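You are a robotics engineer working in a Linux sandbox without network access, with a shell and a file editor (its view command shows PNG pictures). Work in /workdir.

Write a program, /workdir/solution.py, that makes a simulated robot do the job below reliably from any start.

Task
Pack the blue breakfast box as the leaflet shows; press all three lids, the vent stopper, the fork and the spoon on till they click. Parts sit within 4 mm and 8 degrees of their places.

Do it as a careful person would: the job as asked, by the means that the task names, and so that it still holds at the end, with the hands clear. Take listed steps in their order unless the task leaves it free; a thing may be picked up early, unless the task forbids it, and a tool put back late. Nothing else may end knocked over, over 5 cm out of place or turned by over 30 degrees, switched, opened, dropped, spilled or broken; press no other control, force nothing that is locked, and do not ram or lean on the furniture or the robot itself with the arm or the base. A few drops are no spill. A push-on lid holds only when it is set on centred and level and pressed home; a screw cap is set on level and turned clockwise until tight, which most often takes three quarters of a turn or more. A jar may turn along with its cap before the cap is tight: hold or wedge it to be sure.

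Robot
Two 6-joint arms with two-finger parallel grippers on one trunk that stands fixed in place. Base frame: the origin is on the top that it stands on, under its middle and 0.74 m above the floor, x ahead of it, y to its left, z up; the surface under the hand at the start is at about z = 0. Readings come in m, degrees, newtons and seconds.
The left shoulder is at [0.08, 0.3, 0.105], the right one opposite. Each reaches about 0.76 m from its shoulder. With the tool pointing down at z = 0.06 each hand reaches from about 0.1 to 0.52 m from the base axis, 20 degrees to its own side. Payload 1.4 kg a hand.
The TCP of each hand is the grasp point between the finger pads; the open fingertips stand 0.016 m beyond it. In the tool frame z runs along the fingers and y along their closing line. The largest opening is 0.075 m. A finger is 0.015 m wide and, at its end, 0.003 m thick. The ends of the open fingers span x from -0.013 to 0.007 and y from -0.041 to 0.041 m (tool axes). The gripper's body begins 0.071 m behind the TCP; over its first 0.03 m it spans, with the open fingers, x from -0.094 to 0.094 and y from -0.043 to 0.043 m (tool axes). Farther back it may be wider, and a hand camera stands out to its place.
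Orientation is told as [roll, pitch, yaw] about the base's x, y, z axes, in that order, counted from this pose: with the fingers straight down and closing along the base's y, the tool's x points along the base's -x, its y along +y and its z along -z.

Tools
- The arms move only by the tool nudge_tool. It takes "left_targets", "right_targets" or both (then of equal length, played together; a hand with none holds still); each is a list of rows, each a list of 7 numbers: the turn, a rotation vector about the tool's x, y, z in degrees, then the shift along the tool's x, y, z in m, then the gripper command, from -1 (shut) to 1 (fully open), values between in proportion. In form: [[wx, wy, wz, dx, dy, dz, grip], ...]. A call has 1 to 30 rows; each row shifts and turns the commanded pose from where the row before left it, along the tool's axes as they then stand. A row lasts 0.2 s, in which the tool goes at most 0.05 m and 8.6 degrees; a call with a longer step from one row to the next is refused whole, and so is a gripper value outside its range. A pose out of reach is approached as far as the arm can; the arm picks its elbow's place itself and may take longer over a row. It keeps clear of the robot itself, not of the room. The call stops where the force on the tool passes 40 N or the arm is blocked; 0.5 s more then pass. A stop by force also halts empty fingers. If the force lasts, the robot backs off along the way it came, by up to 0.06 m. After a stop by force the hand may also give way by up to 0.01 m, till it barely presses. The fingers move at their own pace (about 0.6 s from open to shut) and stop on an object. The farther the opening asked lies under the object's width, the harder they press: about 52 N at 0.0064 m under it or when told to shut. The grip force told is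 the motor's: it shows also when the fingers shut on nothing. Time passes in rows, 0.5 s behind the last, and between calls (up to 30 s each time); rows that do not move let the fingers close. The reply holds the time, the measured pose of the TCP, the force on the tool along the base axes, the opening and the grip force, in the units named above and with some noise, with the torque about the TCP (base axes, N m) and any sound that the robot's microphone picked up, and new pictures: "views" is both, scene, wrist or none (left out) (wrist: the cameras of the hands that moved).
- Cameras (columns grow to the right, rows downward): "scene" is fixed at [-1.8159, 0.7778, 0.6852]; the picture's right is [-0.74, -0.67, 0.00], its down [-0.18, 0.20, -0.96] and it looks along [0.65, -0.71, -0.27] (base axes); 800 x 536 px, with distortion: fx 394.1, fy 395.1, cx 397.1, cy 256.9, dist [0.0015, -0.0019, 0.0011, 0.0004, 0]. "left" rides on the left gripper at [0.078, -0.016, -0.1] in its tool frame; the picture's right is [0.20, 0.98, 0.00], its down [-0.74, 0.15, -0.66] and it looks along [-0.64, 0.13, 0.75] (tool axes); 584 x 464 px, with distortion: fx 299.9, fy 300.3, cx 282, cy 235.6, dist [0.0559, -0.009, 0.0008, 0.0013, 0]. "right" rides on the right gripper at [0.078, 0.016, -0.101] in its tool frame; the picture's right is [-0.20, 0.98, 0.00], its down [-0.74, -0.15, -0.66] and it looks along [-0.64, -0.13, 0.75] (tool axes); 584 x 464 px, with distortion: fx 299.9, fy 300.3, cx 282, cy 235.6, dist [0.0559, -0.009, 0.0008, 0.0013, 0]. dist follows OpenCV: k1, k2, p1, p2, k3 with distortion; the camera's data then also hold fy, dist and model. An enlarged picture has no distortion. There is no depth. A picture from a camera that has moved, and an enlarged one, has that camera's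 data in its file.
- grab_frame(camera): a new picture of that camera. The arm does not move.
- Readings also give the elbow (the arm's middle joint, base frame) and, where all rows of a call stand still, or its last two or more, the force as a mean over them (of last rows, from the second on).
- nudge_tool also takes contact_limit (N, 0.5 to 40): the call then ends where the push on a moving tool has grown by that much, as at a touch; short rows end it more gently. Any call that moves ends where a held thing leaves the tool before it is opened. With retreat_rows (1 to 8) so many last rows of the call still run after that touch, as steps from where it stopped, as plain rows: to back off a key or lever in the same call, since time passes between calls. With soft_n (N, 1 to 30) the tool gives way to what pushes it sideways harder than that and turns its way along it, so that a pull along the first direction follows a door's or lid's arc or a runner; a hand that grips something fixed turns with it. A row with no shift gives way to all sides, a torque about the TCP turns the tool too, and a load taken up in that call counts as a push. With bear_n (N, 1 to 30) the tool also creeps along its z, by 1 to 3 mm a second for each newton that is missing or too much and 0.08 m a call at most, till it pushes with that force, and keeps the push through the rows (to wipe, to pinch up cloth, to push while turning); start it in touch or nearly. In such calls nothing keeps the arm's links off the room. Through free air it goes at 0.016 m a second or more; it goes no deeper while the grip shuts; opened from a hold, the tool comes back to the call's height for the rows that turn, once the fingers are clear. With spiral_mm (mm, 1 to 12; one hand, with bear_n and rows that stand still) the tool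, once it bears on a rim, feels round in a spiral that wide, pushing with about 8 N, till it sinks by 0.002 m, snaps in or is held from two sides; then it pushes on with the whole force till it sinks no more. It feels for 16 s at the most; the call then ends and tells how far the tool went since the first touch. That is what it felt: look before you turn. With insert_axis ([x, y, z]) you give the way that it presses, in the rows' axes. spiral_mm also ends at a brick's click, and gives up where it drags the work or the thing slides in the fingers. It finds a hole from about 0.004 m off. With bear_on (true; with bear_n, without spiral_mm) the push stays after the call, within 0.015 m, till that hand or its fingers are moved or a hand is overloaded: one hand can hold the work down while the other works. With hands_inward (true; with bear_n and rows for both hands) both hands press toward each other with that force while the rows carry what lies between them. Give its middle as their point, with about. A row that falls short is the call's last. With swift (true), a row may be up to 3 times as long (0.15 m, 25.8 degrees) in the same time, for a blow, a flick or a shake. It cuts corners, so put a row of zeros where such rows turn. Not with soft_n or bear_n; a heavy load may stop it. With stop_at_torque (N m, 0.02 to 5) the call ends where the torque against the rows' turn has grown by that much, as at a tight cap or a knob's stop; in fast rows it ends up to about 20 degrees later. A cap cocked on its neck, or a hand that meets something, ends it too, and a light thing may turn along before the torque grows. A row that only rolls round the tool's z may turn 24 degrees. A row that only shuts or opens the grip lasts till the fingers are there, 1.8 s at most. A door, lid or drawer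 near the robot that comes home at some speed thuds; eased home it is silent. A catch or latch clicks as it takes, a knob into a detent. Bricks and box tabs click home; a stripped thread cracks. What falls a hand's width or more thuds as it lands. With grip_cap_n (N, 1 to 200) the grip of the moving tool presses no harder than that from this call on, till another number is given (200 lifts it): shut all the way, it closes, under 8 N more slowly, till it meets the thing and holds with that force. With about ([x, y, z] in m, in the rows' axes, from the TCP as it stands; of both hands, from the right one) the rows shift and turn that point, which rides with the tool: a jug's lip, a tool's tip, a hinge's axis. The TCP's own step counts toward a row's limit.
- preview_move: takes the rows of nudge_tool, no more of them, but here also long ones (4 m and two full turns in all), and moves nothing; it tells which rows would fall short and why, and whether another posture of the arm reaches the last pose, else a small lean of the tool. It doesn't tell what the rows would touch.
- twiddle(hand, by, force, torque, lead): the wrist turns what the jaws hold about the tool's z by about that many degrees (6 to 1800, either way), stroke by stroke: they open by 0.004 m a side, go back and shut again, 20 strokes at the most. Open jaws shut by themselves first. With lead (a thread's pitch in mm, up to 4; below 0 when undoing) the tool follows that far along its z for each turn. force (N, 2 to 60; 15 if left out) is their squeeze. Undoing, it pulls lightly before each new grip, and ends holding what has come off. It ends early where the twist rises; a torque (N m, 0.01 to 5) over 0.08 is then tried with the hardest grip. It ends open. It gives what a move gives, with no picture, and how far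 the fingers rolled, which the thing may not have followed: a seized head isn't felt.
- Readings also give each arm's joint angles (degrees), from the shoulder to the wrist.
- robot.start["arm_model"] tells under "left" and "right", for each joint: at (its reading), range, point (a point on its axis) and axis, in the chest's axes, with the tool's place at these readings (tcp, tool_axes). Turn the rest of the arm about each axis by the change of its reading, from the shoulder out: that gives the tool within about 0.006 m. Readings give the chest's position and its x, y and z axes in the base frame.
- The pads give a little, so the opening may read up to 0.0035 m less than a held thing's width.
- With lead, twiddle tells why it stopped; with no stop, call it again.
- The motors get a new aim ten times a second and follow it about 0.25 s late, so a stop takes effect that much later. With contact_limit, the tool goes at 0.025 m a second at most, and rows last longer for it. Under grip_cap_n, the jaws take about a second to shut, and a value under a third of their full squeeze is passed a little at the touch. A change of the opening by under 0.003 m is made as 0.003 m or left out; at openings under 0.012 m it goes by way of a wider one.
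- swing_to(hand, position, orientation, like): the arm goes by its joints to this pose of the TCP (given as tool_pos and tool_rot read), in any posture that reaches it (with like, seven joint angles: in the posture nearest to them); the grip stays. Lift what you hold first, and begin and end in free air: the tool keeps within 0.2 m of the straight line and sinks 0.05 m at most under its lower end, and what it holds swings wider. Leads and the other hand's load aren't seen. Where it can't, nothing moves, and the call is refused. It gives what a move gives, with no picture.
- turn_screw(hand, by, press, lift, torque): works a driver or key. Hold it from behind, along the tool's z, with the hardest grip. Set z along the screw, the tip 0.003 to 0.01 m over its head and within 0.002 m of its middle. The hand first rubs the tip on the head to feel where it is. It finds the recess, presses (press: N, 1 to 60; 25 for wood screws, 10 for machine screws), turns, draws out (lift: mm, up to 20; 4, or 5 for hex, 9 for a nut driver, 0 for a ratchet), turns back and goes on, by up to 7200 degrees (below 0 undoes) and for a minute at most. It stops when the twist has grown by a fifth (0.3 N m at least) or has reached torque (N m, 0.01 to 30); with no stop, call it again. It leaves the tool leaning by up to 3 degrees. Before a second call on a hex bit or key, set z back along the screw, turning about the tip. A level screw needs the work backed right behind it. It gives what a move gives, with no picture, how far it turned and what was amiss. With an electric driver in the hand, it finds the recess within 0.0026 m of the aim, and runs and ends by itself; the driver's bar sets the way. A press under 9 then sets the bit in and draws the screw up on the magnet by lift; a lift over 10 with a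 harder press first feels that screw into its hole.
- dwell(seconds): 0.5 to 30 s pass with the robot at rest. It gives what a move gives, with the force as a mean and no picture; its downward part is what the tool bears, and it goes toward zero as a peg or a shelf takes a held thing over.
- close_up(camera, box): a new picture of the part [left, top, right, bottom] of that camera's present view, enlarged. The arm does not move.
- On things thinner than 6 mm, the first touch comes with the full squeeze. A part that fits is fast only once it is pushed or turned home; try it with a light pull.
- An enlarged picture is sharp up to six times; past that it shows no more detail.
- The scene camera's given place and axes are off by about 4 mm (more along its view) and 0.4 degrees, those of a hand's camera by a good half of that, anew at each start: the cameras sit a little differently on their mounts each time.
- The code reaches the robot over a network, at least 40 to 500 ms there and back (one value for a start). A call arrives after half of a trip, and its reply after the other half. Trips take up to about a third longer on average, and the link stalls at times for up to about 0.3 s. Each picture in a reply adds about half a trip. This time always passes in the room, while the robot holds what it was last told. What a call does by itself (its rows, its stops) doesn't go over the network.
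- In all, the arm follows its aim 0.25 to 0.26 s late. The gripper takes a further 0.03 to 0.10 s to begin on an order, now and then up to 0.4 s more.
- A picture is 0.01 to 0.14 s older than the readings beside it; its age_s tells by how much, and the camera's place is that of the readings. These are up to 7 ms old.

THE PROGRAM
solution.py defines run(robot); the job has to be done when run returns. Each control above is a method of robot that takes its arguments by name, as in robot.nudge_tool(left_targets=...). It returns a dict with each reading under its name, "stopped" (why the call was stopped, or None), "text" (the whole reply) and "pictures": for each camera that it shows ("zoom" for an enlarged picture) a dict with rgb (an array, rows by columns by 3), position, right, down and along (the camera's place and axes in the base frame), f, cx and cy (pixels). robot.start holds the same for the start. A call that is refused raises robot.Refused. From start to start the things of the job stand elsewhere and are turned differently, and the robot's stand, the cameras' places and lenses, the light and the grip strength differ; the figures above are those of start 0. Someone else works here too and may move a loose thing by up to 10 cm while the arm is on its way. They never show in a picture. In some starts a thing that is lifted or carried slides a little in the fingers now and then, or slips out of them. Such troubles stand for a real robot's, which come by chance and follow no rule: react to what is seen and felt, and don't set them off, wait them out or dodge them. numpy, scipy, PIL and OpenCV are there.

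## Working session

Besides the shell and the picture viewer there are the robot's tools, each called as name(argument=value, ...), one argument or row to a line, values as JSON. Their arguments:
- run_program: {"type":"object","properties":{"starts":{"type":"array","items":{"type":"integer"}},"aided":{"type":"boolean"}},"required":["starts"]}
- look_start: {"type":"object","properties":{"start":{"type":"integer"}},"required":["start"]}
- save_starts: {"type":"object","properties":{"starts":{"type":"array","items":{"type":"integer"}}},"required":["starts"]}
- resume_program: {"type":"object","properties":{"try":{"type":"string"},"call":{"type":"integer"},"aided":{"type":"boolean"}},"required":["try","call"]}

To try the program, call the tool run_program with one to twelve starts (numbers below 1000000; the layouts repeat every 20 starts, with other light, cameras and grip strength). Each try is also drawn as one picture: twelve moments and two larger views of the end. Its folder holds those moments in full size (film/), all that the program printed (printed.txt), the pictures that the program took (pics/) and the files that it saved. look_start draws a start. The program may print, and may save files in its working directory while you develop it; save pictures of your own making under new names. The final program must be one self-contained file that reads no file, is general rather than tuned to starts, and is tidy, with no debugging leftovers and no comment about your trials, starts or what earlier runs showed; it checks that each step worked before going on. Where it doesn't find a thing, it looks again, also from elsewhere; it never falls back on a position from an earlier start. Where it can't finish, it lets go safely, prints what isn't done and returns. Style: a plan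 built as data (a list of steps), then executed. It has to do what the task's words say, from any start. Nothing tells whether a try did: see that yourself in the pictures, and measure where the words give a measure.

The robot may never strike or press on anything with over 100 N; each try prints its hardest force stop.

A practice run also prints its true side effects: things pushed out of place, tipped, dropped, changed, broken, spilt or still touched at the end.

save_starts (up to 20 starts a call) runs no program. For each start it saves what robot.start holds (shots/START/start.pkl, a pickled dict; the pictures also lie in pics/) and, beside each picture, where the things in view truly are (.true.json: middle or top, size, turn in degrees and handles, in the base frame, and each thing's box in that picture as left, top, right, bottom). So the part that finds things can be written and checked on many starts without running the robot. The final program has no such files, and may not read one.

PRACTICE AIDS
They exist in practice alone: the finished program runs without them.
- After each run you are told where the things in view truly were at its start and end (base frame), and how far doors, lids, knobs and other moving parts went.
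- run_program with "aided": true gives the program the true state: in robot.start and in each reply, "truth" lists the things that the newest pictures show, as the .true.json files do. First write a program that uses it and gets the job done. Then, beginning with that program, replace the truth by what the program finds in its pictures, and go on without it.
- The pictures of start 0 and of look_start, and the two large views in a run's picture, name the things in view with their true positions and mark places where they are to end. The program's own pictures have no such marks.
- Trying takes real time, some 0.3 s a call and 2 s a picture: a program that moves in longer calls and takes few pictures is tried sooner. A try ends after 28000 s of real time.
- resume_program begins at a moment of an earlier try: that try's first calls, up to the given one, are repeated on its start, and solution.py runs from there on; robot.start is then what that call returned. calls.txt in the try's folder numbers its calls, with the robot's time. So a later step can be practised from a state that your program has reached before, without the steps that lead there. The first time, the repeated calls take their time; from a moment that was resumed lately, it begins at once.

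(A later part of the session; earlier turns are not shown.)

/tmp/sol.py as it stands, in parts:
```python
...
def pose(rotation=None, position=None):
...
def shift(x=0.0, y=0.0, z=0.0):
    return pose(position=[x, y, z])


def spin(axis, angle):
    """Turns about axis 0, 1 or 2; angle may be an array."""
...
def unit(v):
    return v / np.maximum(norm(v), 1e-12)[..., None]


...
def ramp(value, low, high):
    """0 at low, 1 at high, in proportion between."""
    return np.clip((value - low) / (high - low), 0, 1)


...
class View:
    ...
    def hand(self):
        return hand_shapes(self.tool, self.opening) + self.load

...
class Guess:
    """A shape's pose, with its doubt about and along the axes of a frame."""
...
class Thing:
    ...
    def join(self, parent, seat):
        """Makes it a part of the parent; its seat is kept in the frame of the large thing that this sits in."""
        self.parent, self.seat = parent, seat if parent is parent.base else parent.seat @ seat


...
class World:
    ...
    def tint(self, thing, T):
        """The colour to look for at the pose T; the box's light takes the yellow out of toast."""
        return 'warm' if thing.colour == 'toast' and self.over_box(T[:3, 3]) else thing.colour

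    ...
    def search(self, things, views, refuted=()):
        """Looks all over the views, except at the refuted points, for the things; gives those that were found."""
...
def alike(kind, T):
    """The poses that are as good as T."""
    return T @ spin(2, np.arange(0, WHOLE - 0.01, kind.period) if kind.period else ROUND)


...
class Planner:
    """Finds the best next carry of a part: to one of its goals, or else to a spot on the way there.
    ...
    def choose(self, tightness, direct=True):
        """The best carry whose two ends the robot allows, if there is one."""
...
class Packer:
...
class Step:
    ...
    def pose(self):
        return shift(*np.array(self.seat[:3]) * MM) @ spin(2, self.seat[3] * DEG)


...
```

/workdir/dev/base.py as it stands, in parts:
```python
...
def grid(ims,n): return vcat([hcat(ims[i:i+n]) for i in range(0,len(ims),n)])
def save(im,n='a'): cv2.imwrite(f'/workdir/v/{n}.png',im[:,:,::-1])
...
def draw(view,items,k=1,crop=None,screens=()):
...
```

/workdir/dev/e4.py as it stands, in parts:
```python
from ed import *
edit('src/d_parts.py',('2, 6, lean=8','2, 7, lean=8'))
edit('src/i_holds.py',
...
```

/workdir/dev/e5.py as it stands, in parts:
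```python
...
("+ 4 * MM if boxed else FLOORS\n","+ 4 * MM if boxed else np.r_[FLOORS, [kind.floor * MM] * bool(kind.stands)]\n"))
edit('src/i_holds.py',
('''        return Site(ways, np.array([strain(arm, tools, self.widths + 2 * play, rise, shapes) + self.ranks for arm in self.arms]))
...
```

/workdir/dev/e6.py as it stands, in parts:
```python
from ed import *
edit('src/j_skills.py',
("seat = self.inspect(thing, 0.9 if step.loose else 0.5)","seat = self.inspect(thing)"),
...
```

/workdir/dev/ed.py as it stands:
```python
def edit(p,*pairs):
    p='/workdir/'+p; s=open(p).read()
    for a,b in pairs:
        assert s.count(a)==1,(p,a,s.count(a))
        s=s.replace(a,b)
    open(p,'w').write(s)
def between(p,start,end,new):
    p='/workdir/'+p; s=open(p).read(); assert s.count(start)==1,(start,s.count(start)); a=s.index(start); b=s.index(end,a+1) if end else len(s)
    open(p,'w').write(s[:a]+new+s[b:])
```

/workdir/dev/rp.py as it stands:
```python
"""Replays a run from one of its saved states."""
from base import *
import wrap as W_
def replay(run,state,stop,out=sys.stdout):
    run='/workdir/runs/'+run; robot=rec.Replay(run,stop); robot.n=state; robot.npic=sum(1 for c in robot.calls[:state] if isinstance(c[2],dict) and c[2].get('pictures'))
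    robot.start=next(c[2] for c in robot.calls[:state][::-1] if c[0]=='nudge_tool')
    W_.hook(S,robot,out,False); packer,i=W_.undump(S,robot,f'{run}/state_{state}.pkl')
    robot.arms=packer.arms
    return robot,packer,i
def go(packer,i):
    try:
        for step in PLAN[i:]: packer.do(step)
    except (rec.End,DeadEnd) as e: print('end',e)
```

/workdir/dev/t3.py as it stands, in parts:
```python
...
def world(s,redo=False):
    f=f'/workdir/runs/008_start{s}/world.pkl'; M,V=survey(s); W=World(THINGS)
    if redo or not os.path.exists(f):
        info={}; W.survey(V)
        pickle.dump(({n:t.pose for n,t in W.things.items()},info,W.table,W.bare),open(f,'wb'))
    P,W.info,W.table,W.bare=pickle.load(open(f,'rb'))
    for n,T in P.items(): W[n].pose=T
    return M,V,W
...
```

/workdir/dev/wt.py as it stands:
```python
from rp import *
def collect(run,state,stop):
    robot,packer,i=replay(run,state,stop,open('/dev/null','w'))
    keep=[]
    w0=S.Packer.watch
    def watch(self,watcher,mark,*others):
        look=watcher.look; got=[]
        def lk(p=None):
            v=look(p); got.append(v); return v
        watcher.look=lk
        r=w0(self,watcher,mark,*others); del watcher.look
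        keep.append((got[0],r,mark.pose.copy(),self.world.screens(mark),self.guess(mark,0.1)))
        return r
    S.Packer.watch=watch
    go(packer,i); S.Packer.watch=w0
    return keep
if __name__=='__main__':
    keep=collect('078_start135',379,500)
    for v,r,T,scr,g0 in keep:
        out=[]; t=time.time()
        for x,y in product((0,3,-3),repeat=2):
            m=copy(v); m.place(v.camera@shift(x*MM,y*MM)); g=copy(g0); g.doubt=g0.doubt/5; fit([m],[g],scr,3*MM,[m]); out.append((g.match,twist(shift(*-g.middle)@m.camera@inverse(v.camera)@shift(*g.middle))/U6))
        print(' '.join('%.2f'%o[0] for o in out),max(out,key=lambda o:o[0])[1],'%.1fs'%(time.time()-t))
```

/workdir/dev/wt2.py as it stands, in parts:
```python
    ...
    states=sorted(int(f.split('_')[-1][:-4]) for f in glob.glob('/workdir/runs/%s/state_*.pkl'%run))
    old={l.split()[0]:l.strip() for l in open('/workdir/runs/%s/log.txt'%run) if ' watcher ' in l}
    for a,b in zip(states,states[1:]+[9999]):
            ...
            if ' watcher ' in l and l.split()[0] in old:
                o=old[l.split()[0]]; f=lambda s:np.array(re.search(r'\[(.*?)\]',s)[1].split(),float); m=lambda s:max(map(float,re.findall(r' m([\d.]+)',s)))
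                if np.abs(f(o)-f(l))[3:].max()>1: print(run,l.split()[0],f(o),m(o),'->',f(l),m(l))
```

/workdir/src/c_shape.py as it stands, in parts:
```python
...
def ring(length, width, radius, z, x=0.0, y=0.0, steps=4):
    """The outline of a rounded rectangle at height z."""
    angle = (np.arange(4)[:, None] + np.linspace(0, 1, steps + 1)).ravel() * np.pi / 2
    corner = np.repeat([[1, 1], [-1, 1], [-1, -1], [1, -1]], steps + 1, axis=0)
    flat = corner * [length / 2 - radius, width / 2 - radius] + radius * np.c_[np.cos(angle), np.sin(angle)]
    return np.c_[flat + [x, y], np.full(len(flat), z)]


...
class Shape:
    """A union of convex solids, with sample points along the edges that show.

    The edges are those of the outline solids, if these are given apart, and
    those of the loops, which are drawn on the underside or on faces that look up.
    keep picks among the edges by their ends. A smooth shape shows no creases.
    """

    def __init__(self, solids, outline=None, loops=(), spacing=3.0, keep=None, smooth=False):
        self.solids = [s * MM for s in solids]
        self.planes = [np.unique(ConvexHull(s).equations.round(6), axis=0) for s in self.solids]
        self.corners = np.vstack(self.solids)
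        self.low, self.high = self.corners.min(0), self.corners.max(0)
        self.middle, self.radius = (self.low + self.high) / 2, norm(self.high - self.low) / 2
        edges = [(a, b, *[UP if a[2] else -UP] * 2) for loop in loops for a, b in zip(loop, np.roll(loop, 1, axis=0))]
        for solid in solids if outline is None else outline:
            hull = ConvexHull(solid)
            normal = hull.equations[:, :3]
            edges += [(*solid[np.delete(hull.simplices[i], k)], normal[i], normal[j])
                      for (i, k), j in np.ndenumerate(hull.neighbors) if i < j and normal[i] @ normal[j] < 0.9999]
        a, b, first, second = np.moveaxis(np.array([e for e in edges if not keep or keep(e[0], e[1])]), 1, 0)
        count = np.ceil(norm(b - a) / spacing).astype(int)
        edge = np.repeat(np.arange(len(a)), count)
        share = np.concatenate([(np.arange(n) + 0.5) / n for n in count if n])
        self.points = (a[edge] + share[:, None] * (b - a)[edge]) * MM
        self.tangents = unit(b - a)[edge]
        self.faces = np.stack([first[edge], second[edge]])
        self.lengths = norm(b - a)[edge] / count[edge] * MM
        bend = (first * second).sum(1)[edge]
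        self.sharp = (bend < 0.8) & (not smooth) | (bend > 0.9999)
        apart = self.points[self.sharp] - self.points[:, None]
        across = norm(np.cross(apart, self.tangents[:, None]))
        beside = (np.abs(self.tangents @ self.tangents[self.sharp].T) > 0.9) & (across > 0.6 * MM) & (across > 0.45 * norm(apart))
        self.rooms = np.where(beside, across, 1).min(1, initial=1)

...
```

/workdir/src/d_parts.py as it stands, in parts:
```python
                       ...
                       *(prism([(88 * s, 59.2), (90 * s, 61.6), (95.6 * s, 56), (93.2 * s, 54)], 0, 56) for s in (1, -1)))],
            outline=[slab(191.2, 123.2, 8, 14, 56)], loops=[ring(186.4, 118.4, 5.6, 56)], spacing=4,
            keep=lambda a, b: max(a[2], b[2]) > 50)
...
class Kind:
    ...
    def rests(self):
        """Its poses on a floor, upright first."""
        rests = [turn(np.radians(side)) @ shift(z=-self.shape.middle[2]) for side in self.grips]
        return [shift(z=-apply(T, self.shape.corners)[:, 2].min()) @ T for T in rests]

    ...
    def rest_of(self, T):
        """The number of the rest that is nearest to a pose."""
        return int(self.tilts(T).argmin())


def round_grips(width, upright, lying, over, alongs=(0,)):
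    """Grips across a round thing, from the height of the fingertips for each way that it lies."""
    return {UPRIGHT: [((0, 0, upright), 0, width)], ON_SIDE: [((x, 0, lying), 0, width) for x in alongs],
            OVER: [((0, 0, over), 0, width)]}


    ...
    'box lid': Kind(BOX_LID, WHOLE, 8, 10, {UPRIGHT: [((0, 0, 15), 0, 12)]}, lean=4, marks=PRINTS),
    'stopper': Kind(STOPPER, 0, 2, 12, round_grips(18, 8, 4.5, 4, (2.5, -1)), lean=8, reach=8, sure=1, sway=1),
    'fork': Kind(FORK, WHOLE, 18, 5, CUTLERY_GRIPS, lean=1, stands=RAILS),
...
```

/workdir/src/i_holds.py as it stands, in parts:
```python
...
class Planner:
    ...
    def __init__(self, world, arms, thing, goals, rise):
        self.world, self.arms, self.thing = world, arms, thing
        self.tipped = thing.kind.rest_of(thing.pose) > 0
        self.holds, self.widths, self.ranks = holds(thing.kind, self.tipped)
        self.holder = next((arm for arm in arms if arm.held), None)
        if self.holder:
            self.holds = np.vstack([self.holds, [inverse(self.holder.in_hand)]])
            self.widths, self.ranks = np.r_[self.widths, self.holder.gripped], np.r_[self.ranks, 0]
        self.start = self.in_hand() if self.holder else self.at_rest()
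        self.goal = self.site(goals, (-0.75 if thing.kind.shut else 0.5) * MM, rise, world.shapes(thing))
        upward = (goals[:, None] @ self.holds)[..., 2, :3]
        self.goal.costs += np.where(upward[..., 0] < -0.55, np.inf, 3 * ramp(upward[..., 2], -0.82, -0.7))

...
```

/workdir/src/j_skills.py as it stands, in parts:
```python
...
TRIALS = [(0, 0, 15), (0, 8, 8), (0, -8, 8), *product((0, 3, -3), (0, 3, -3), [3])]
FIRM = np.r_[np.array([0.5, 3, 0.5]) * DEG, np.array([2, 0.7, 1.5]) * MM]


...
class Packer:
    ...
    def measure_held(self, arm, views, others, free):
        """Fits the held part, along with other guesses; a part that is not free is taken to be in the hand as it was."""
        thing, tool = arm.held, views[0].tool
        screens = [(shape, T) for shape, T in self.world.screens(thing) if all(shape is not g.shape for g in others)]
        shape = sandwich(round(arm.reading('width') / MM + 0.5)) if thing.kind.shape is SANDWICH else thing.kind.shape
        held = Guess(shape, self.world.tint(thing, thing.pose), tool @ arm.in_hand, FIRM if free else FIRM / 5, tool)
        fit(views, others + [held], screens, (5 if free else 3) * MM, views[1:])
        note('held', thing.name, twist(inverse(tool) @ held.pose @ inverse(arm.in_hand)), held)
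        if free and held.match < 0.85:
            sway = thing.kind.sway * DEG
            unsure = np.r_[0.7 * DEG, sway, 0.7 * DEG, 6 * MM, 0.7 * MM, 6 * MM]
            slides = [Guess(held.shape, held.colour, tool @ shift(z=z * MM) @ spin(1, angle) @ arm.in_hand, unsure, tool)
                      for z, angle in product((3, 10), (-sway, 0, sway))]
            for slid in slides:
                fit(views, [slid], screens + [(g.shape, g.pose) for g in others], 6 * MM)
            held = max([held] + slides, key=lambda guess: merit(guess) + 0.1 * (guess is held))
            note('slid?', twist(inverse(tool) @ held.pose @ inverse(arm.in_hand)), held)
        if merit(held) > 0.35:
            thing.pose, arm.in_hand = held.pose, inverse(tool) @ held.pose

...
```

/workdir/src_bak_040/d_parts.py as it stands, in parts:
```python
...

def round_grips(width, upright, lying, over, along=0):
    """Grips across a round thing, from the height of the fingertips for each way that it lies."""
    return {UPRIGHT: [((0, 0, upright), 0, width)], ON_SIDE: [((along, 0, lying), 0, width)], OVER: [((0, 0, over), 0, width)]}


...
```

```bash
cd /workdir; ./py - <<'EOF'
import glob,re,numpy as np
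for f in sorted(glob.glob('/workdir/runs/0[5-7]*/log.txt')):
    L=open(f).read().split('STEP ')
    for part in L:
        if not part.startswith('stopper'): continue
        out=[]; tilt=0; last=''
        for l in part.splitlines():
            if ' carry ' in l: tilt=0; out.append('|'+re.sub(r"[()' ]",'',l.split('stopper')[1]))
            if ' held stopper' in l: d=float(re.search(r'\[(.*?)\]',l)[1].split()[1]); tilt+=d
            if ' slid? ' in l: tilt+=float(re.search(r'\[(.*?)\]',l)[1].split()[1])-d
            if ' at est' in l: last=l
            if ' pressed ' in l:
                e=re.search(r'est\((.*?)\)',last)[1].split(); t=re.search(r'true\((.*?)\)',last)
                out.append('%s tilt%.1f e(%s %s %s)%s'%(l.split()[2][0],tilt,*e[:3],' T(%s)'%t[1] if t else ''))
        if out and f.split('/')[-2]>='060': print(f.split('/')[-2],' '.join(out)[:260])
EOF
```

```text
065_start106 |left,3.5,,19,20 T tilt-0.4 e(71.6 1.7 63.1) T(74.0 -0.3 64.0 0 t2)
065_start112 |right,1.3,,0,1 T tilt0.0 e(75.4 -0.4 62.1) T(75.0 0.7 64.0 0 t1)
065_start113 |left,1.3,,0,1 T tilt0.6 e(74.1 1.1 63.9) T(74.0 1.0 64.0 0 t0)
065_start115 |left,16.2,relay,0,0 |right,15.8,relay,6,10 |right,11.5,relay,40,50 |right,14.0,relay,3,0 |right,13.5,,40,50 T tilt-2.5 e(72.9 -0.4 66.4) T(73.0 -1.9 66.0 0 t0)
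065_start116 |right,2.9,,10,10 T tilt-0.5 e(73.9 -0.4 63.2) T(74.2 -0.0 64.0 0 t1)
065_start117 |right,1.3,,0,1 T tilt0.0 e(74.7 0.3 64.0) T(74.1 0.9 64.0 0 t0)
065_start118 |right,12.5,relay,0,0 |right,10.2,relay,40,50 |right,1.3,,0,1 T tilt-0.5 e(75.3 -2.0 64.1) T(73.8 -1.1 64.0 0 t1)
065_start119 |right,1.3,,0,1 T tilt-1.2 e(75.6 3.1 62.0) T(74.1 0.1 64.0 0 t1)
065_start126 |left,3.2,,20,20 T tilt-3.0 e(73.8 1.0 63.5) T(75.0 0.0 64.0 0 t3)
065_start127 |right,1.4,,0,0 T tilt3.5 e(73.6 -0.6 65.0) T(74.0 -0.7 64.0 0 t3)
075_start129 |right,1.3,,0,0 T tilt4.5 e(75.3 0.6 64.6) T(74.4 0.2 64.0 0 t5)
075_start132 |right,1.4,,0,0 T tilt-0.9 e(74.2 0.1 63.4) T(74.0 0.7 64.0 0 t1)
075_start134 |right,1.6,,0,0 T tilt-0.8 e(74.5 -1.1 62.3) T(74.5 0.5 64.0 0 t0)
075_start135 |right,16.6,relay,10,10 |right,11.3,relay,40,50 |right,13.9,relay,4,0 |right,14.3,relay,2,0 |right,11.9,relay,40,50 |right,14.4,relay,4,0 |right,13.3,,45,45 F tilt8.2 e(74.7 0.5 64.2) T(74.5 0.1 66.0 0 t10) T tilt8.5 e(75.0 1.2 62.8) T(74.5 0.1 65.0 0 t8)
075_start138 |right,13.3,relay,0,0 |right,12.5,,45,44 T tilt-0.8 e(74.7 -0.9 63.9) T(74.7 -0.7 64.0 0 t2)
075_start141 |right,1.3,,0,0 T tilt-0.2 e(73.6 -0.8 63.1) T(73.6 -0.0 64.0 0 t0)
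075_start143 |right,1.3,,0,0 T tilt-0.9 e(73.1 -1.4 64.6) T(74.3 -0.3 64.0 0 t1)
075_start144 |right,1.4,,0,1 T tilt2.0 e(74.5 0.5 63.3) T(73.7 0.2 64.0 0 t2)
075_start147 |right,1.3,,0,1 T tilt2.7 e(73.2 0.9 64.4) T(74.0 0.6 64.0 0 t3)
075_start154 |right,1.6,,0,0 F tilt8.2 e(75.0 0.8 64.3) T(74.7 0.8 64.0 0 t8) T tilt8.4 e(74.9 0.6 64.6) T(73.5 1.6 64.0 0 t6)
075_start164 |right,1.4,,0,0 T tilt0.5 e(75.1 1.7 63.5) T(74.3 0.3 64.0 0 t0)
076_start135 |right,16.6,relay,10,10 |right,11.3,relay,40,50 |right,13.9,relay,40,50 |right,14.3,relay,0,0 |right,11.9,relay,40,50 |right,1.3,,0,0 T tilt-1.4 e(74.5 -0.2 62.3) T(73.6 -0.0 64.0 0 t1)
077_start115 |left,16.2,relay,0,0 |left,13.5,,45,45 T tilt0.2 e(73.7 0.6 64.8) T(73.7 0.3 64.0 0 t2)
078_start135 |right,16.8,relay,10,10 |left,13.3,,45,45 F tilt1.8 e(73.2 -1.4 62.5) F tilt1.0 e(75.3 -1.1 62.1) F tilt-0.2 e(73.1 -0.5 63.1) |left,6.8,relay,45,45 |None |None
078_start138 |right,12.8,relay,0,0 |right,10.4,relay,50,40 |right,1.3,,0,0 T tilt0.7 e(73.9 -1.9 65.0)
078_start146 |left,4.2,,0,1 T tilt1.8 e(72.4 1.0 63.8)
078_start200 |right,5.9,,20,19 T tilt-2.1 e(73.7 -1.4 62.3)
078_start201 |right,1.3,,0,1 T tilt-1.2 e(72.2 -1.0 64.8)
078_start202 |right,3.8,,10,10 T tilt-1.2 e(76.3 -0.6 61.8)
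078_start203 |right,1.3,,0,0 T tilt-0.1 e(74.2 -0.7 64.2)
078_start204 |right,1.4,,0,1 T tilt-0.3 e(74.9 1.0 62.6)
078_start205 |right,1.3,,0,0 T tilt2.6 e(73.1 -0.6 65.1)
078_start206 |left,4.1,,20,20 F tilt-2.7 e(74.5 1.7 65.0) F tilt-3.3 e(72.8 2.5 62.4) F tilt-3.8 e(72.9 2.6 62.8) |left,3.8,relay,22,24 |left,1.3,,0,1 T tilt5.7 e(72.7 2.8 62.1)
078_start207 |right,1.4,,0,0 T tilt2.6 e(73.8 -0.6 64.4)
078_start209 |right,1.3,,0,0 T tilt0.7 e(75.5 0.0 62.9)
```

```bash
cd /workdir; ./py - <<'EOF'
import glob,re,numpy as np,collections
D=collections.defaultdict(list)
for f in sorted(glob.glob('/workdir/runs/0[67]*/log.txt')):
    for part in open(f).read().split('STEP ')[1:]:
        name=part.split('\n')[0]; tilt=0; last=''
        for l in part.splitlines():
            if ' carry ' in l: tilt=0
            if ' held ' in l: d=float(re.search(r'\[(.*?)\]',l)[1].split()[1]); tilt+=d
            if ' slid? ' in l: tilt+=float(re.search(r'\[(.*?)\]',l)[1].split()[1])-d
            if ' at est' in l: last=l
            if re.search(r'^#\S+ down \S+ [-\d]',l) and 'true' in last:
                t=float(re.search(r' t(\d+)\)',last)[1]); D[name.replace('red ','').replace('green ','').replace('first ','').replace('second ','')].append((abs(tilt),t))
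for k,v in D.items():
    v=np.array(v); print(k,len(v),'est tilt mean %.1f true %.1f corr %.2f'%(*v.mean(0),np.corrcoef(v.T)[0,1]),' big:',' '.join('%.0f/%.0f'%tuple(x) for x in v if x[0]>2.5 or x[1]>3))
EOF
```

```text
sandwich 43 est tilt mean 0.7 true 0.4 corr 0.36  big: 3/3
long divider 71 est tilt mean 5.6 true 10.9 corr 0.14  big: 5/4 9/4 7/4 15/4 23/6 7/7 15/8 24/7 6/7 11/8 19/8 10/10 12/10 22/10 1/11 3/11 4/12 12/12 12/13 26/14 1/14 0/15 1/16 12/16 27/17 25/17 2/18 14/20 12/20 2/20 3/20 3/22 1/22 0/22 0/23 3/24 5/24 7/25 2/26 5/25 7/26 3/27 6/27 4/28 1/27 0/29 1/30
short divider 24 est tilt mean 0.3 true 0.3 corr 0.34  big: 
pot 46 est tilt mean 0.4 true 0.2 corr 0.38  big: 
pot lid 46 est tilt mean 0.5 true 0.8 corr 0.23  big: 
box lid 24 est tilt mean 0.3 true 0.5 corr -0.11  big: 
stopper 25 est tilt mean 2.4 true 2.4 corr 0.93  big: 3/3 4/3 4/5 8/10 8/8 3/3 8/8 8/6
fork 22 est tilt mean 0.5 true 0.4 corr 0.31  big: 
spoon 22 est tilt mean 0.5 true 0.1 corr 0.07  big: 
```

```bash
cd /workdir; ./py - <<'EOF'
from ed import *
edit('src/d_parts.py',("def round_grips(width, upright, lying, over, alongs=(0,)):","def round_grips(width, upright, lying, over, along=0):"),
("ON_SIDE: [((x, 0, lying), 0, width) for x in alongs],","ON_SIDE: [((along, 0, lying), 0, width)],"),("round_grips(18, 8, 4.5, 4, (2.5, -1))","round_grips(18, 8, 4.5, 8.5, 2.5)"))
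edit('src/j_skills.py',("FIRM = np.r_[np.array([0.5, 3, 0.5]) * DEG, np.array([2, 0.7, 1.5]) * MM]\n",""),
("""        held = Guess(shape, self.world.tint(thing, thing.pose), tool @ arm.in_hand, FIRM if free else FIRM / 5, tool)
""","""        sway = thing.kind.sway * DEG
        firm = np.r_[0.5 * DEG, 0.3 * sway, 0.5 * DEG, 2 * MM, 0.7 * MM, 1.5 * MM]
        held = Guess(shape, self.world.tint(thing, thing.pose), tool @ arm.in_hand, firm if free else firm / 5, tool)
"""),("""            sway = thing.kind.sway * DEG
            unsure""","""            unsure"""))
edit('src/d_parts.py',("sure=1, sway=1)","sure=1, sway=0.5)"))
EOF
./py - <<'EOF'
from rp import *
robot,packer,i=replay('078_start135',536,537,open('/dev/null','w'))
W=packer.world; th=W['stopper']; K=th.kind
step=PLAN[i]; goals=alike(K,W['box lid'].pose@step.pose)
for T in (th.pose,shift(0.25,-0.05,0.0)@K.rests[2],shift(0.42,-0.2,0.01)@K.rests[2],shift(0.3575,0.29,0.01)@K.rests[1],shift(0.25,-0.08,0.0)@K.rests[1],shift(0.25,-0.08,0.0)@spin(2,2.)@K.rests[1]):
    th.pose=T; t=time.time(); out=[]
    for k in range(5):
        P=Planner(W,packer.arms,th,goals,0.04)
        c=P.choose(lambda a,T:0)
        out.append(c and (round(float(c.cost),1),c.arm.hand,c.relay,K.rest_of(c.seat),*(int(np.arccos(-(T @ c.hold)[2, 2]) / DEG + 0.5) for T in (c.start, c.seat))))
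        if not c or not c.relay: break
        th.pose=c.seat
    print(out,'%.0fs'%(time.time()-t),flush=True)
EOF
grep -h -A3 'STEP long' runs/075_*/log.txt | head -0; for f in runs/075_*/log.txt; do awk '/STEP long/{f=1} /STEP short/{f=0} f' $f | grep ' at est' | tail -1; done
```

```text
[(32.2, 'left', True, 2, 0, 0), (26.4, 'right', True, 1, 50, 40), (11.7, 'right', True, 0, 40, 50), (1.3, 'right', False, 0, 0, 0)] 70s
[(26.5, 'right', True, 1, 50, 40), (11.7, 'right', True, 0, 40, 50), (1.3, 'right', False, 0, 0, 0)] 47s
[(26.1, 'right', True, 1, 50, 40), (11.7, 'right', True, 0, 40, 50), (1.3, 'right', False, 0, 0, 0)] 38s
[(12.7, 'left', True, 1, 0, 0), (10.5, 'left', True, 0, 40, 50), (1.4, 'left', False, 0, 0, 0)] 35s
[(15.8, 'right', True, 1, 0, 0), (12.5, 'left', True, 0, 45, 45), (1.4, 'left', False, 0, 0, 0)] 44s
[(15.9, 'left', True, 1, 0, 0), (12.5, 'left', True, 0, 45, 45), (1.4, 'left', False, 0, 0, 0)] 46s
#65/27 at est(22.1 0.4 28.0 0.2) true(22.2 0.3 27.0 0 t0)
#66/27 at est(21.8 0.1 29.6 0.1) true(22.0 -0.8 28.0 0 t1)
#66/27 at est(22.2 -0.4 27.4 0.0) true(21.6 -0.5 27.0 0 t0)
#66/27 at est(21.8 0.1 29.0 0.0) true(21.2 -0.0 29.0 0 t0)
#65/27 at est(21.8 -0.0 28.2 -0.2) true(21.0 -0.5 28.0 -1 t0)
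#66/27 at est(22.0 -1.0 27.9 -0.0) true(22.2 -0.3 27.0 0 t1)
#65/27 at est(21.6 -0.0 27.4 -0.3) true(21.2 -0.8 27.0 0 t0)
#65/27 at est(22.3 0.0 27.5 -0.1) true(22.1 0.6 27.0 0 t0)
#65/27 at est(21.4 -0.3 27.2 -0.3) true(21.0 -0.6 27.0 -1 t0)
#67/27 at est(22.5 0.6 27.3 0.0) true(21.4 0.5 27.0 -1 t0)
#66/27 at est(21.8 -0.9 27.6 0.0) true(21.8 -0.4 27.0 0 t0)
```

```bash
cd /workdir; ./py - <<'EOF'
from ed import *
edit('src/i_holds.py',("np.inf, 3 * ramp(upward[..., 2], -0.82, -0.7))","np.inf, 6 * ramp(upward[..., 2], -0.82, -0.7))"))
EOF
./lg 078_start201 150 300 | cut -c1-150 | grep -v 'allows\| press ' | awk '/^#/ || ($1>=".197" && $1<=".211")' | head -60; echo; ./lg 078_start204 215 250 | cut -c1-190 | grep -v 'allows' | head -40
```

```text
#154/56 sight box [0.1 0 0.3 1.4 5.2 1.3] m0.99 s424
#154/56 sight red pot [0 0.1 0 -0.7 -0.4 0] m0.90 s140
#154/56 seated [0 0.1 0 -0.3 -0.5 0] est(58.4 -30.8 21.9 0)
#154/56 STEP green pot
#163/59 orient green pot 0.00498 m0.14 s947 90 m0.71 s828 158 m0.20 s888
#164/59 carry green pot ('left', 14, 'relay', 15, 0)
#167/60 sight green pot [0 0 0.4 0.3 -1.6 -0.3] m0.96 s191
#169/61 sight green pot [-0.1 0 -0.4 -0.2 0.8 -0.4] m0.93 s218
#171/61 down 0.347 [0.1 -0.2 0.3 0.5 0.5 -0.2] [0 0 0]
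#194/64 orient green pot 0.00194 m0.12 s954 90 m0.80 s884 180 m0.18 s932
#196/64 carry green pot ('left', 11.2, 'relay', 40, 50)
 .201 l n38 [164.7 125.3 100.8] F [0 -1 1] w75.1 g0 
#202/65 sight green pot [0 0 0.4 -0.8 1.8 -0.6] m0.99 s156
 .203 l n4 grip=10 [164.5 126.1 73.4] F [-1 0 2] w54 g0 
#204/66 sight green pot [0 0 -0.2 -0.1 -0.6 -0.4] m0.85 s195
 .205 l n2 cont=15 [163.4 126.6 65.9] F [-1 0 1] w50 g0 
 .206 l n6 cont=15 [164.3 125.5 45.9] F [0 1 2] w50 g0 row 6 (left hand): changed by as much as was asked; the commanded pose 
 .207 l n2 [164.3 125.2 43.8] F [0 3 23] w50 g0 
 .208 l n2 [164.3 125.1 44.5] F [3 4 8] w50 g0 
#208/66 down 5.1 [0.7 0 0.7 3.6 -0.9 -3.6] [0 0 0]
 .209 l n6 [165.1 125.2 102.4] F [0 -0 -3] w50 g0 
#209/66 setback the fingers did not get round the green pot
#211/66 carry green pot ('left', 12.7, 'relay', 0, 0)
#216/67 sight green pot [0 0 -0.1 -0.3 -1.9 -0.5] m1.00 s160
#218/68 sight green pot [0 0 0.3 0.4 0.6 -0.2] m0.99 s188
#220/68 down 0.915 [0 0.1 -0.1 0.8 -0.7 -0.9] [0 0 0]
#245/71 orient green pot 0.000861 m0.13 s923 90 m0.76 s757 180 m0.16 s797
#248/71 carry green pot ('left', 11.4, 'relay', 50, 40)
#250/72 sight green pot [0 0 -0.3 -1.3 -3.7 0.3] m0.90 s152
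#252/73 sight green pot [-0.1 0 0 0.4 -0.2 -0.4] m0.89 s148
#254/73 down -0.166 [-0.3 -0.3 0.1 0.2 1.1 0.1] [0 0 0]
#293/76 orient green pot 0.00419 m0.86 s947 90 m0.31 s858 180 m0.75 s847
#297/76 carry green pot ('right', 2.1, '', 10, 10)
#300/77 sight green pot [0 0 -0.1 3 2.4 0.2] m1.00 s156

#234/58 carry red pot lid ('left', 8.4, '', 10, 10)
 .237 l n33 [35.1 166.3 79.1] F [0 0 2] w75.1 g0 
#238/59 sight red pot lid [0 0 0.1 1.4 -2.5 0.6] m0.96 s237
 .239 l n6 grip=200 [36.3 164.4 36.6] F [1 0 2] w51 g0 
#240/60 sight red pot lid [0 0 0.1 -0.6 0.5 0.7] m0.86 s221
 .241 l n2 cont=15 [37.6 164.1 32.7] F [-0 -1 0] w51 g0 
 .242 l n3 cont=15 [37.6 164.1 32.7] F [-2 -2 0] w51 g0 {'left hand out of reach, approached as far as the arm can': "row 1 (row 1: the arm would meet the robot's body; short by 0.004 m and 
 .243 l n2 [37.9 163.6 44.8] F [-1 2 -1] w51 g0 
#243/60 down 24.7 [0.6 0.1 0 -4 1 -24.4] [0 0 0]
 .244 l n6 [40.5 162.6 103.9] F [-1 2 -3] w51 g0 
#244/60 setback the fingers did not get round the red pot lid
```

```bash
cd /workdir; ./lg 078_start202 380 480 | cut -c1-150 | grep -v 'allows\| press ' | grep '^#' | head -70
```

```text
#380/105 held box lid [0 0 0 0 0 -0.1] m0.94 s491
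#381/106 watcher box lid [-0.9 0.6 -0.5 -1.9 10.2 5] m0.82 s808 m0.82 s808 m0.49 s794
#381/106 held box lid [0 0 0 0 0 0.2] m0.86 s1296
#381/106 at est(8 0.9 77.5 0.5)
#384/107 held box lid [0 0 0 0 0 -0.1] m0.94 s491
#385/108 watcher box lid [-0.7 0.7 -0.3 -2.3 9.4 4.4] m0.81 s792 m0.81 s797 m0.78 s801
#385/108 held box lid [0 0 0 0 0 0.1] m0.86 s1284
#385/108 at est(-0.9 1.8 65.8 -0.2)
#385/108 down 2.5 2.02 1.99
#388/109 watcher box [-0.5 0.3 0.1 -3 8.7 4.1] m0.99 s276
#390/110 held box lid [0 0 0 0 0 -0.2] m0.89 s491
#391/111 watcher box lid [-0.8 0.5 -0.4 -2.2 10 5.2] m0.82 s760 m0.82 s760 m0.53 s793
#391/111 held box lid [0 0 0 0 0 0.2] m0.85 s1250
#391/111 at est(0.2 1.3 91.8 0.1)
#394/112 held box lid [0 0 0 0 0 -0.2] m0.91 s491
#395/113 watcher box lid [-0.8 0.6 -0.4 -1.8 9.4 4.7] m0.82 s803 m0.83 s803 m0.61 s801
#395/113 held box lid [0 0 0 0 0 0.1] m0.86 s1292
#395/113 at est(-0.8 0.1 83.2 0.1)
#399/114 held box lid [0 0.2 0 0 0 -0.1] m0.91 s490
#400/115 watcher box lid [-0.7 0.7 -0.4 -1.6 8.9 4.3] m0.81 s794 m0.81 s794 m0.73 s802
#400/115 held box lid [0 0 0 0 0 0.1] m0.85 s1289
#400/115 at est(-0.2 0.7 66.4 0.1)
#400/115 down 1.15 2.57 2.55
#413/115 pressed False [0.8 0.1 -0.5 0.1 0.7 1.1]
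#416/116 watcher box [-0.5 0.4 -0.1 -2 9 4.7] m0.99 s279
#418/117 held box lid [-0.1 1.1 -0.1 -0.1 0.1 -0.4] m0.94 s485
#419/118 watcher box lid [-0.3 0.2 -0.3 -2.2 9.7 4.3] m0.81 s773 m0.81 s773 m0.56 s780
#419/118 held box lid [0 0 0 0 0 0.2] m0.86 s1261
#419/118 at est(1.9 -1.9 83.9 0.6)
#422/119 held box lid [0 0 0 0 0 -0.2] m0.92 s485
#423/120 watcher box lid [-0.3 0.2 -0.4 -1.4 8.8 4.9] m0.84 s809 m0.83 s809 m0.59 s811
#423/120 held box lid [0 0 0 0 0 0.2] m0.86 s1294
#423/120 at est(0.4 -0.3 80.9 0.2)
#427/121 held box lid [0.1 0.3 -0.1 -0.1 -0.1 -0.2] m0.94 s484
#428/122 watcher box lid [0.1 0.1 -0.2 -0.5 2.1 0.7] m0.86 s813
#428/122 held box lid [0 0 0 0 0 0] m0.89 s1297
#428/122 at est(-5.4 -2 70 0)
#428/122 down 6.06 6.23 6.19
#429/122 carry box lid None
#429/122 carry box lid ('right', 0.4, '', 10, 11)
#435/123 watcher box [0.1 0.8 -0.1 -0.3 -1 -5.3] m1.00 s303
#437/124 held box lid [0.1 0 0 0 0.1 -0.1] m0.92 s484
#438/125 watcher box lid [0.3 0.6 -0.1 -1.8 1.6 -2.8] m0.91 s933
#438/125 held box lid [0 0 0 0 0 0.1] m0.91 s1417
#438/125 at est(3.4 1.7 89.4 -0.1)
#441/126 held box lid [0 0 0 0 0 -0.1] m0.91 s484
#442/127 watcher box lid [0.4 0.4 0 -2.4 2 -2.2] m0.94 s938
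#442/127 held box lid [0 0 0 0 0 0.1] m0.93 s1422
#442/127 at est(1 -0.4 80.7 0)
#446/128 held box lid [0 1.5 0 -0.2 0 -0.2] m0.89 s483
#447/129 watcher box lid [0.4 0.5 -0.3 -1.7 1 -3.1] m0.95 s935
#447/129 held box lid [0 0.1 0 0 0 0.1] m0.93 s1420
#447/129 at est(-0.7 -0.3 67.3 0.3)
#447/129 down 1.72 3.46 3.46
#459/129 pressed False [0.4 1.3 -0.8 -1.8 1.3 -1.1]
#462/130 watcher box [0.3 0.6 -0.3 -0.9 0.9 -3.6] m0.99 s303
#464/131 held box lid [-0.2 0.7 0.1 -0.1 0 -0.3] m0.94 s481
#465/132 watcher box lid [0.1 0.2 -0.1 -0.9 1.1 -2.6] m0.95 s943
#465/132 held box lid [0 0 0 0 0 0.1] m0.95 s1422
#465/132 at est(2.2 -2 82.1 0.4)
#467/133 held box lid [0 0 0 0 0 -0.1] m0.93 s478
#468/134 watcher box lid [0.3 0.4 -0.2 -0.8 1.2 -2.5] m0.90 s936
#468/134 held box lid [0 0 0 0 0 0.1] m0.91 s1416
#468/134 at est(0.2 0 81.1 0.1)
#472/135 held box lid [-0.1 0.4 0 -0.1 0.1 -0.1] m0.91 s479
#473/136 watcher box lid [0.4 0.4 -0.3 -1 1.5 -2.5] m0.93 s934
#473/136 held box lid [0 0.1 0 0 0 0.1] m0.92 s1411
#473/136 at est(1.5 -0.2 65 0.1)
#473/136 down 1.66 1.25 1.26
```

```bash
cd /workdir; ls runs/078_start202 | grep state | tr '\n' ' '; grep -n STEP runs/078_start202/log.txt | tail -5; ./py - <<'EOF'
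from wt import *
import re
st=int(re.search(r'#(\d+)/\d+ STEP box lid',open('/workdir/runs/078_start202/log.txt').read())[1])
S.TRIALS[:]=S.TRIALS[:3]
keep=collect('078_start202',st,440)
ims=[]
for v,r,T,scr,g in keep:
    if g.shape is BOX or len(ims) in (1,3) :
        m=r or v
        ims.append(draw(m,[(g.shape,T)],0.85,screens=scr+m.hand()))
save(grid(ims[:6],3))
EOF
```

```text
state_110.pkl state_141.pkl state_173.pkl state_208.pkl state_275.pkl state_308.pkl state_34.pkl state_354.pkl state_356.pkl state_358.pkl state_360.pkl state_487.pkl state_535.pkl state_568.pkl state_72.pkl 487:#358/98 STEP first sandwich
492:#360/99 STEP box lid
693:#487/137 STEP stopper
762:#535/149 STEP fork
812:#568/158 STEP spoon
end 
```

View /workdir/v/a.png

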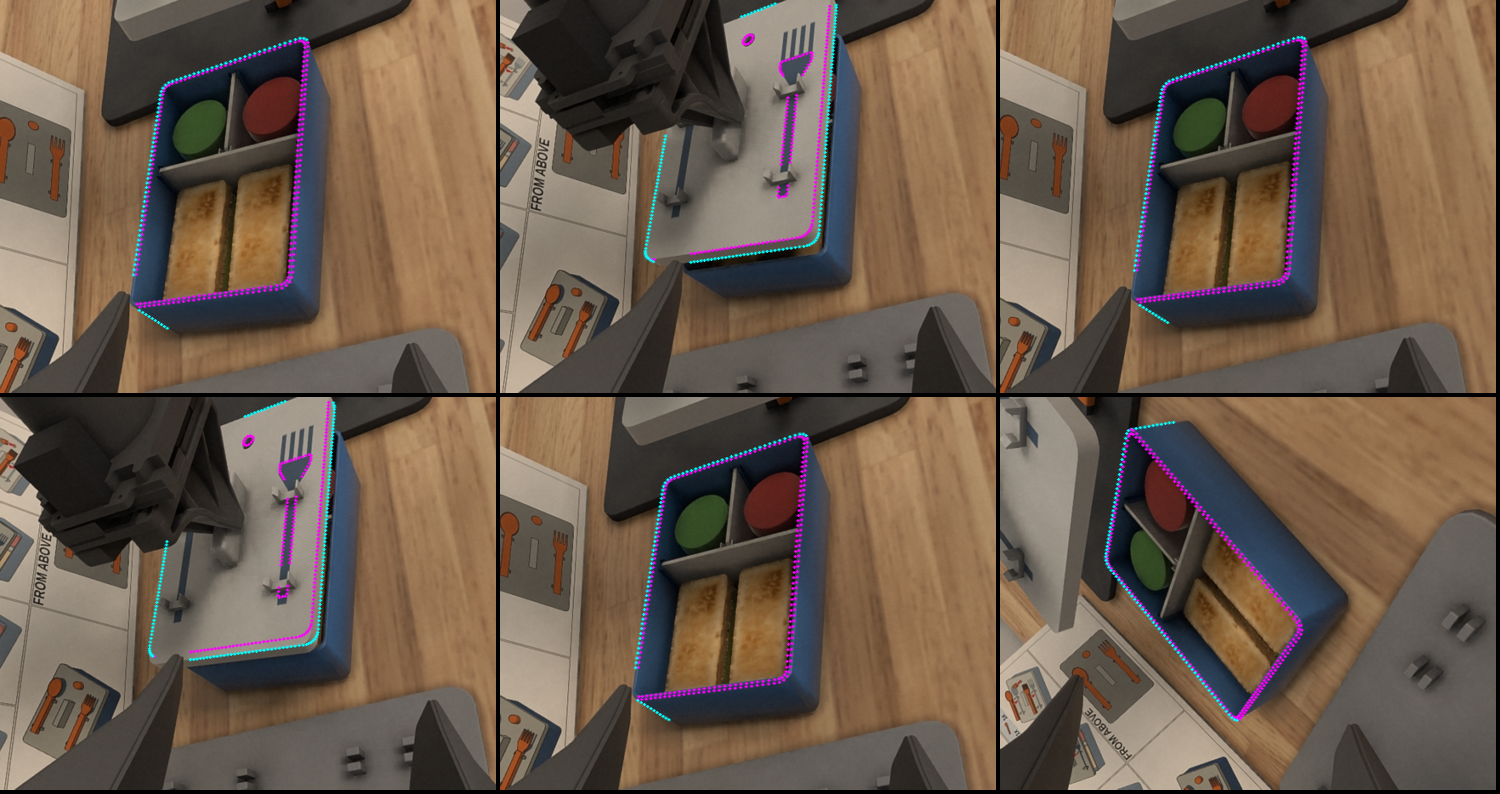

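```bash
cd /workdir; ./py - <<'EOF'
import glob,re,numpy as np
for f in sorted(glob.glob('/workdir/runs/0[67]*/log.txt')):
    for part in open(f).read().split('STEP ')[1:]:
        if not part.startswith('box lid'): continue
        out=[]; last=[]
        for l in part.splitlines():
            if ' watcher box [' in l: out.append('peek '+l.split('] ')[1][:11]); last=[]
            if ' at est' in l: last.append(l)
            if re.search(r'^#\S+ down \S+ [-\d]',l) and 'true' in last[-2]:
                e=np.array(re.search(r'est\((.*?)\)',last[-2])[1].split()[:3],float); t=np.array(re.search(r'true\((.*?)\)',last[-2])[1].split()[:3],float)
                out.append(str((e-t).round(1)))
            if ' pressed ' in l: out.append(l.split()[2][0])
        print(f.split('/')[-2],' '.join(out))
EOF
grep -h 'watcher box \[' runs/078_*/log.txt | sed 's/.*\] //' | awk '{s=substr($2,2); h[int(s/100)*100]++} END{for(k in h) print k,h[k]}' | sort -n | tr '\n' ';'
```

```text
065_start106 peek m1.00 s160 [-1.4  1.6 -0.9] T
065_start112 peek m1.00 s407 [ 0.6 -0.   0.3] T
065_start113 peek m1.00 s339 [0.4 0.4 0.2] T
065_start115 peek m1.00 s324 [-0.7 -0.2  1.5] T
065_start116 peek m0.96 s338 [ 0.6 -0.3  1.4] T
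065_start117 peek m1.00 s303 [0.5 1.1 0.4] T
065_start118 peek m1.00 s229 [ 0.6 -1.7  1. ] T
065_start119 peek m0.99 s292 [-0.5 -0.2  0.9] peek m0.97 s290 [  9.  -12.2  -9.2] peek m0.93 s289 [ 4.7 -9.1 -6.8] peek m0.66 s291  [-1.3 -0.3 -2.7] T
065_start126 peek m0.99 s141 [-0.4  0.7  0.2] T
065_start127 peek m1.00 s304 [0.9 0.8 0.5] T
075_start129 peek m1.00 s186 [-0.3  0.9  0. ] T
075_start132 peek m1.00 s407 [ 0.  -0.3 -0.3] T
075_start134 peek m1.00 s368 [ 0.2 -1.  -0.9] T
075_start135 peek m1.00 s321 [-0.2 -0.2  0. ] T
075_start138 peek m0.99 s222 [ 0.8 -1.6  1.2] T
075_start141 peek m1.00 s339 [0.3 0.1 0.3] T
075_start143 peek m0.98 s261 [-0.8 -1.5  1.7] T
075_start144 peek m1.00 s298 [ 0.2  1.2 -0.2] T
075_start147 peek m1.00 s304 [-0.6 -0.3  0.9] T
075_start154 peek m1.00 s257 [-0.3 -0.1  1. ] T
075_start164 peek m1.00 s298 [0.5 1.6 0.1] T
078_start135 peek m1.00 s327 T
078_start138 peek m1.00 s225 T
078_start146 peek m1.00 s141 T
078_start200 peek m0.80 s264  peek m0.91 s228 F peek m0.97 s190 T
078_start201 peek m1.00 s338 T
078_start202 peek m0.99 s275 peek m0.99 s276 F peek m0.99 s279 peek m1.00 s303 F peek m0.99 s303 T
078_start203 peek m0.97 s338 T
078_start204 peek m1.00 s296 T
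078_start205 peek m1.00 s277 T
078_start206 peek m1.00 s152 T
078_start207 peek m1.00 s404 T
078_start209 peek m1.00 s180 T
0 6;100 58;200 88;300 49;400 76;500 29;
```

```bash
cd /workdir; cp -r src /tmp/src_old; ./py - <<'EOF'
from ed import *
edit('src/c_shape.py',("""    The edges are those of the outline solids, if these are given apart, and
    those of the loops, which are drawn on the underside or on faces that look up.
""","""    The edges are those of the outline solids, if these are given apart, those of
    the loops, which are drawn on the underside or on faces that look up, and that of a mouth.
"""),("loops=(), spacing=3.0,","loops=(), mouth=(), spacing=3.0,"),
("""        for solid in solids if outline is None else outline:
""","""        edges += [(a, b, UP, unit(np.cross(UP, a - b))) for a, b in zip(mouth, np.roll(mouth, 1, axis=0))]
        for solid in solids if outline is None else outline:
"""))
edit('src/d_parts.py',("loops=[ring(186.4, 118.4, 5.6, 56)]","mouth=ring(186.4, 118.4, 5.6, 56)"))
EOF
cat > dev/ev.py <<'EOF'
"""est - true at the line-ups, by replay: ev.py SRC 'steps' runs..."""
import sys,glob,io,re,build
src=sys.argv[1]; build.source=lambda:''.join(open(f).read() for f in sorted(glob.glob(src+'/*.py')))
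from rp import *
names=sys.argv[2].split(',')
for run in sys.argv[3:]:
    steps=re.findall(r'#(\d+)/\d+ STEP (.*)',open('/workdir/runs/%s/log.txt'%run).read())+[('9999','')]
    done=set()
    for (a,name),(b,_) in zip(steps,steps[1:]):
        if name not in names or name in done: continue
        done.add(name); out=io.StringIO(); send,do=S.Arm.send,S.Packer.do
        robot,packer,i=replay(run,int(a),int(b),out)
        try: packer.do(PLAN[i])
        except (rec.End,DeadEnd) as e: pass
        S.Arm.send,S.Packer.do=send,do
        res=[]
        for l in out.getvalue().splitlines():
            if ' watcher box [' in l: res.append('w%.2f'%max(map(float,re.findall(r' m([\d.]+)',l))))
            if ' at est' in l and 'true' in l:
                e=np.array(re.search(r'est\((.*?)\)',l)[1].split()[:3],float); t=np.array(re.search(r'true\((.*?)\)',l)[1].split()[:3],float)
                res.append('(%.1f %.1f %.1f)'%tuple(e-t))
        print(run,name,' '.join(res),flush=True)
EOF
R="$(cd runs; ls -d 075_* | tr '\n' ' ') 065_start119 065_start106 065_start118"
(timeout 570 ./py ev.py /tmp/src_old 'box lid' $R > /tmp/a.txt 2>&1 & timeout 570 ./py ev.py /workdir/src 'box lid' $R > /tmp/b.txt 2>&1; wait); paste -d'\n' /tmp/a.txt /tmp/b.txt | cut -c1-220
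```

```text
075_start129 box lid w1.00 (0.5 1.3 -0.2) (-0.3 0.9 0.0) (0.1 1.2 0.4)
075_start129 box lid w0.98 (-0.6 -0.2 1.7) (-1.3 -0.6 1.9) (-1.0 -0.2 2.3)
075_start132 box lid w1.00 (0.4 -0.3 0.1) (0.0 -0.3 -0.3) (0.1 0.2 -0.2)
075_start132 box lid w1.00 (0.4 -0.4 0.2) (0.0 -0.4 -0.2) (0.1 0.1 -0.1)
075_start134 box lid w1.00 (0.6 -0.6 0.4) (0.2 -1.0 -0.9) (-0.2 -0.8 -0.8)
075_start134 box lid w0.99 (0.5 -0.5 0.5) (0.2 -0.8 -0.8) (-0.2 -0.7 -0.7)
075_start135 box lid w1.00 (-0.5 -0.4 0.7) (-0.2 -0.2 0.0) (-0.6 -0.3 0.0)
075_start135 box lid w0.99 (-1.2 -1.3 1.1) (-0.9 -1.1 0.5) (-1.2 -1.1 0.5)
075_start138 box lid w0.99 (0.6 -1.7 1.0) (0.8 -1.5 1.2) (0.1 -0.9 1.0)
075_start138 box lid w0.99 (0.6 0.0 0.8) (0.8 0.0 0.9) (0.1 0.6 0.7)
075_start141 box lid w1.00 (0.1 -0.5 1.4) (0.3 0.1 0.3) (-0.2 -0.6 0.2)
075_start141 box lid w1.00 (-0.1 -1.1 1.8) (0.1 -0.6 0.7) (-0.4 -1.2 0.6)
075_start143 box lid w0.98 (-0.6 -0.9 1.3) (-0.7 -1.4 1.6) (0.0 -1.0 1.1)
075_start143 box lid w0.97 (-1.2 -0.3 1.5) (-1.2 -0.8 1.8) (-0.5 -0.5 1.3)
075_start144 box lid w1.00 (0.9 1.4 -0.7) (0.2 1.3 -0.2) (0.9 1.6 -0.8)
075_start144 box lid w0.95 (-0.1 0.0 0.4) (-0.8 -0.1 0.8) (-0.2 0.3 0.2)
075_start147 box lid w1.00 (-0.3 -0.1 1.2) (-0.7 -0.3 1.0) (-0.2 -0.5 1.0)
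075_start147 box lid w0.98 (-0.8 -0.7 1.4) (-1.1 -0.9 1.2) (-0.6 -1.0 1.2)
075_start154 box lid w1.00 (0.2 -0.3 0.6) (-0.3 -0.1 1.0) (0.4 0.0 0.3)
075_start154 box lid w1.00 (0.2 0.0 0.7) (-0.3 0.2 1.1) (0.4 0.2 0.4)
075_start164 box lid w1.00 (1.0 1.6 0.1) (0.5 1.6 0.1) (0.8 2.0 0.1)
075_start164 box lid w0.95 (0.0 0.2 1.0) (-0.6 0.2 1.1) (-0.3 0.7 1.1)
065_start119 box lid w0.99 (-0.4 0.4 1.0) (-0.5 -0.1 0.9) (-0.0 -0.1 0.6) w0.99 (-0.3 0.2 1.0) (0.2 0.3 1.3) (-0.4 0.4 0.8) w0.99 (-0.3 -0.1 1.1) (-0.6 -0.3 0.8) (0.0 -0.4 0.2) w1.00 (0.0 -0.1 -0.1) (-0.5 -0.2 0.2) (0.3 
065_start119 box lid w0.95 (-1.2 0.9 1.2) (-1.2 0.4 1.2) (-0.7 0.4 0.9) w0.94 (-0.9 0.3 0.9) (-0.4 0.3 1.1) (-0.9 0.4 0.6) w0.97 (-1.0 0.1 1.1) (-1.2 0.0 0.9) (-0.5 -0.2 0.2) w0.99 (-1.2 -1.5 1.3) (-1.7 -1.4 1.5) (-1.0 -
065_start106 box lid w1.00 (-0.6 1.7 -1.2) (-1.4 1.5 -0.9) (-1.2 0.8 -0.7)
065_start106 box lid w0.99 (-0.2 1.6 -1.2) (-1.0 1.5 -0.9) (-1.0 0.8 -0.7)
065_start118 box lid w1.00 (0.4 -2.4 1.3) (0.6 -1.7 1.0) (1.1 -1.8 0.8)
065_start118 box lid w1.00 (0.3 -0.7 1.1) (0.6 -0.1 0.9) (1.0 -0.4 0.7)
```

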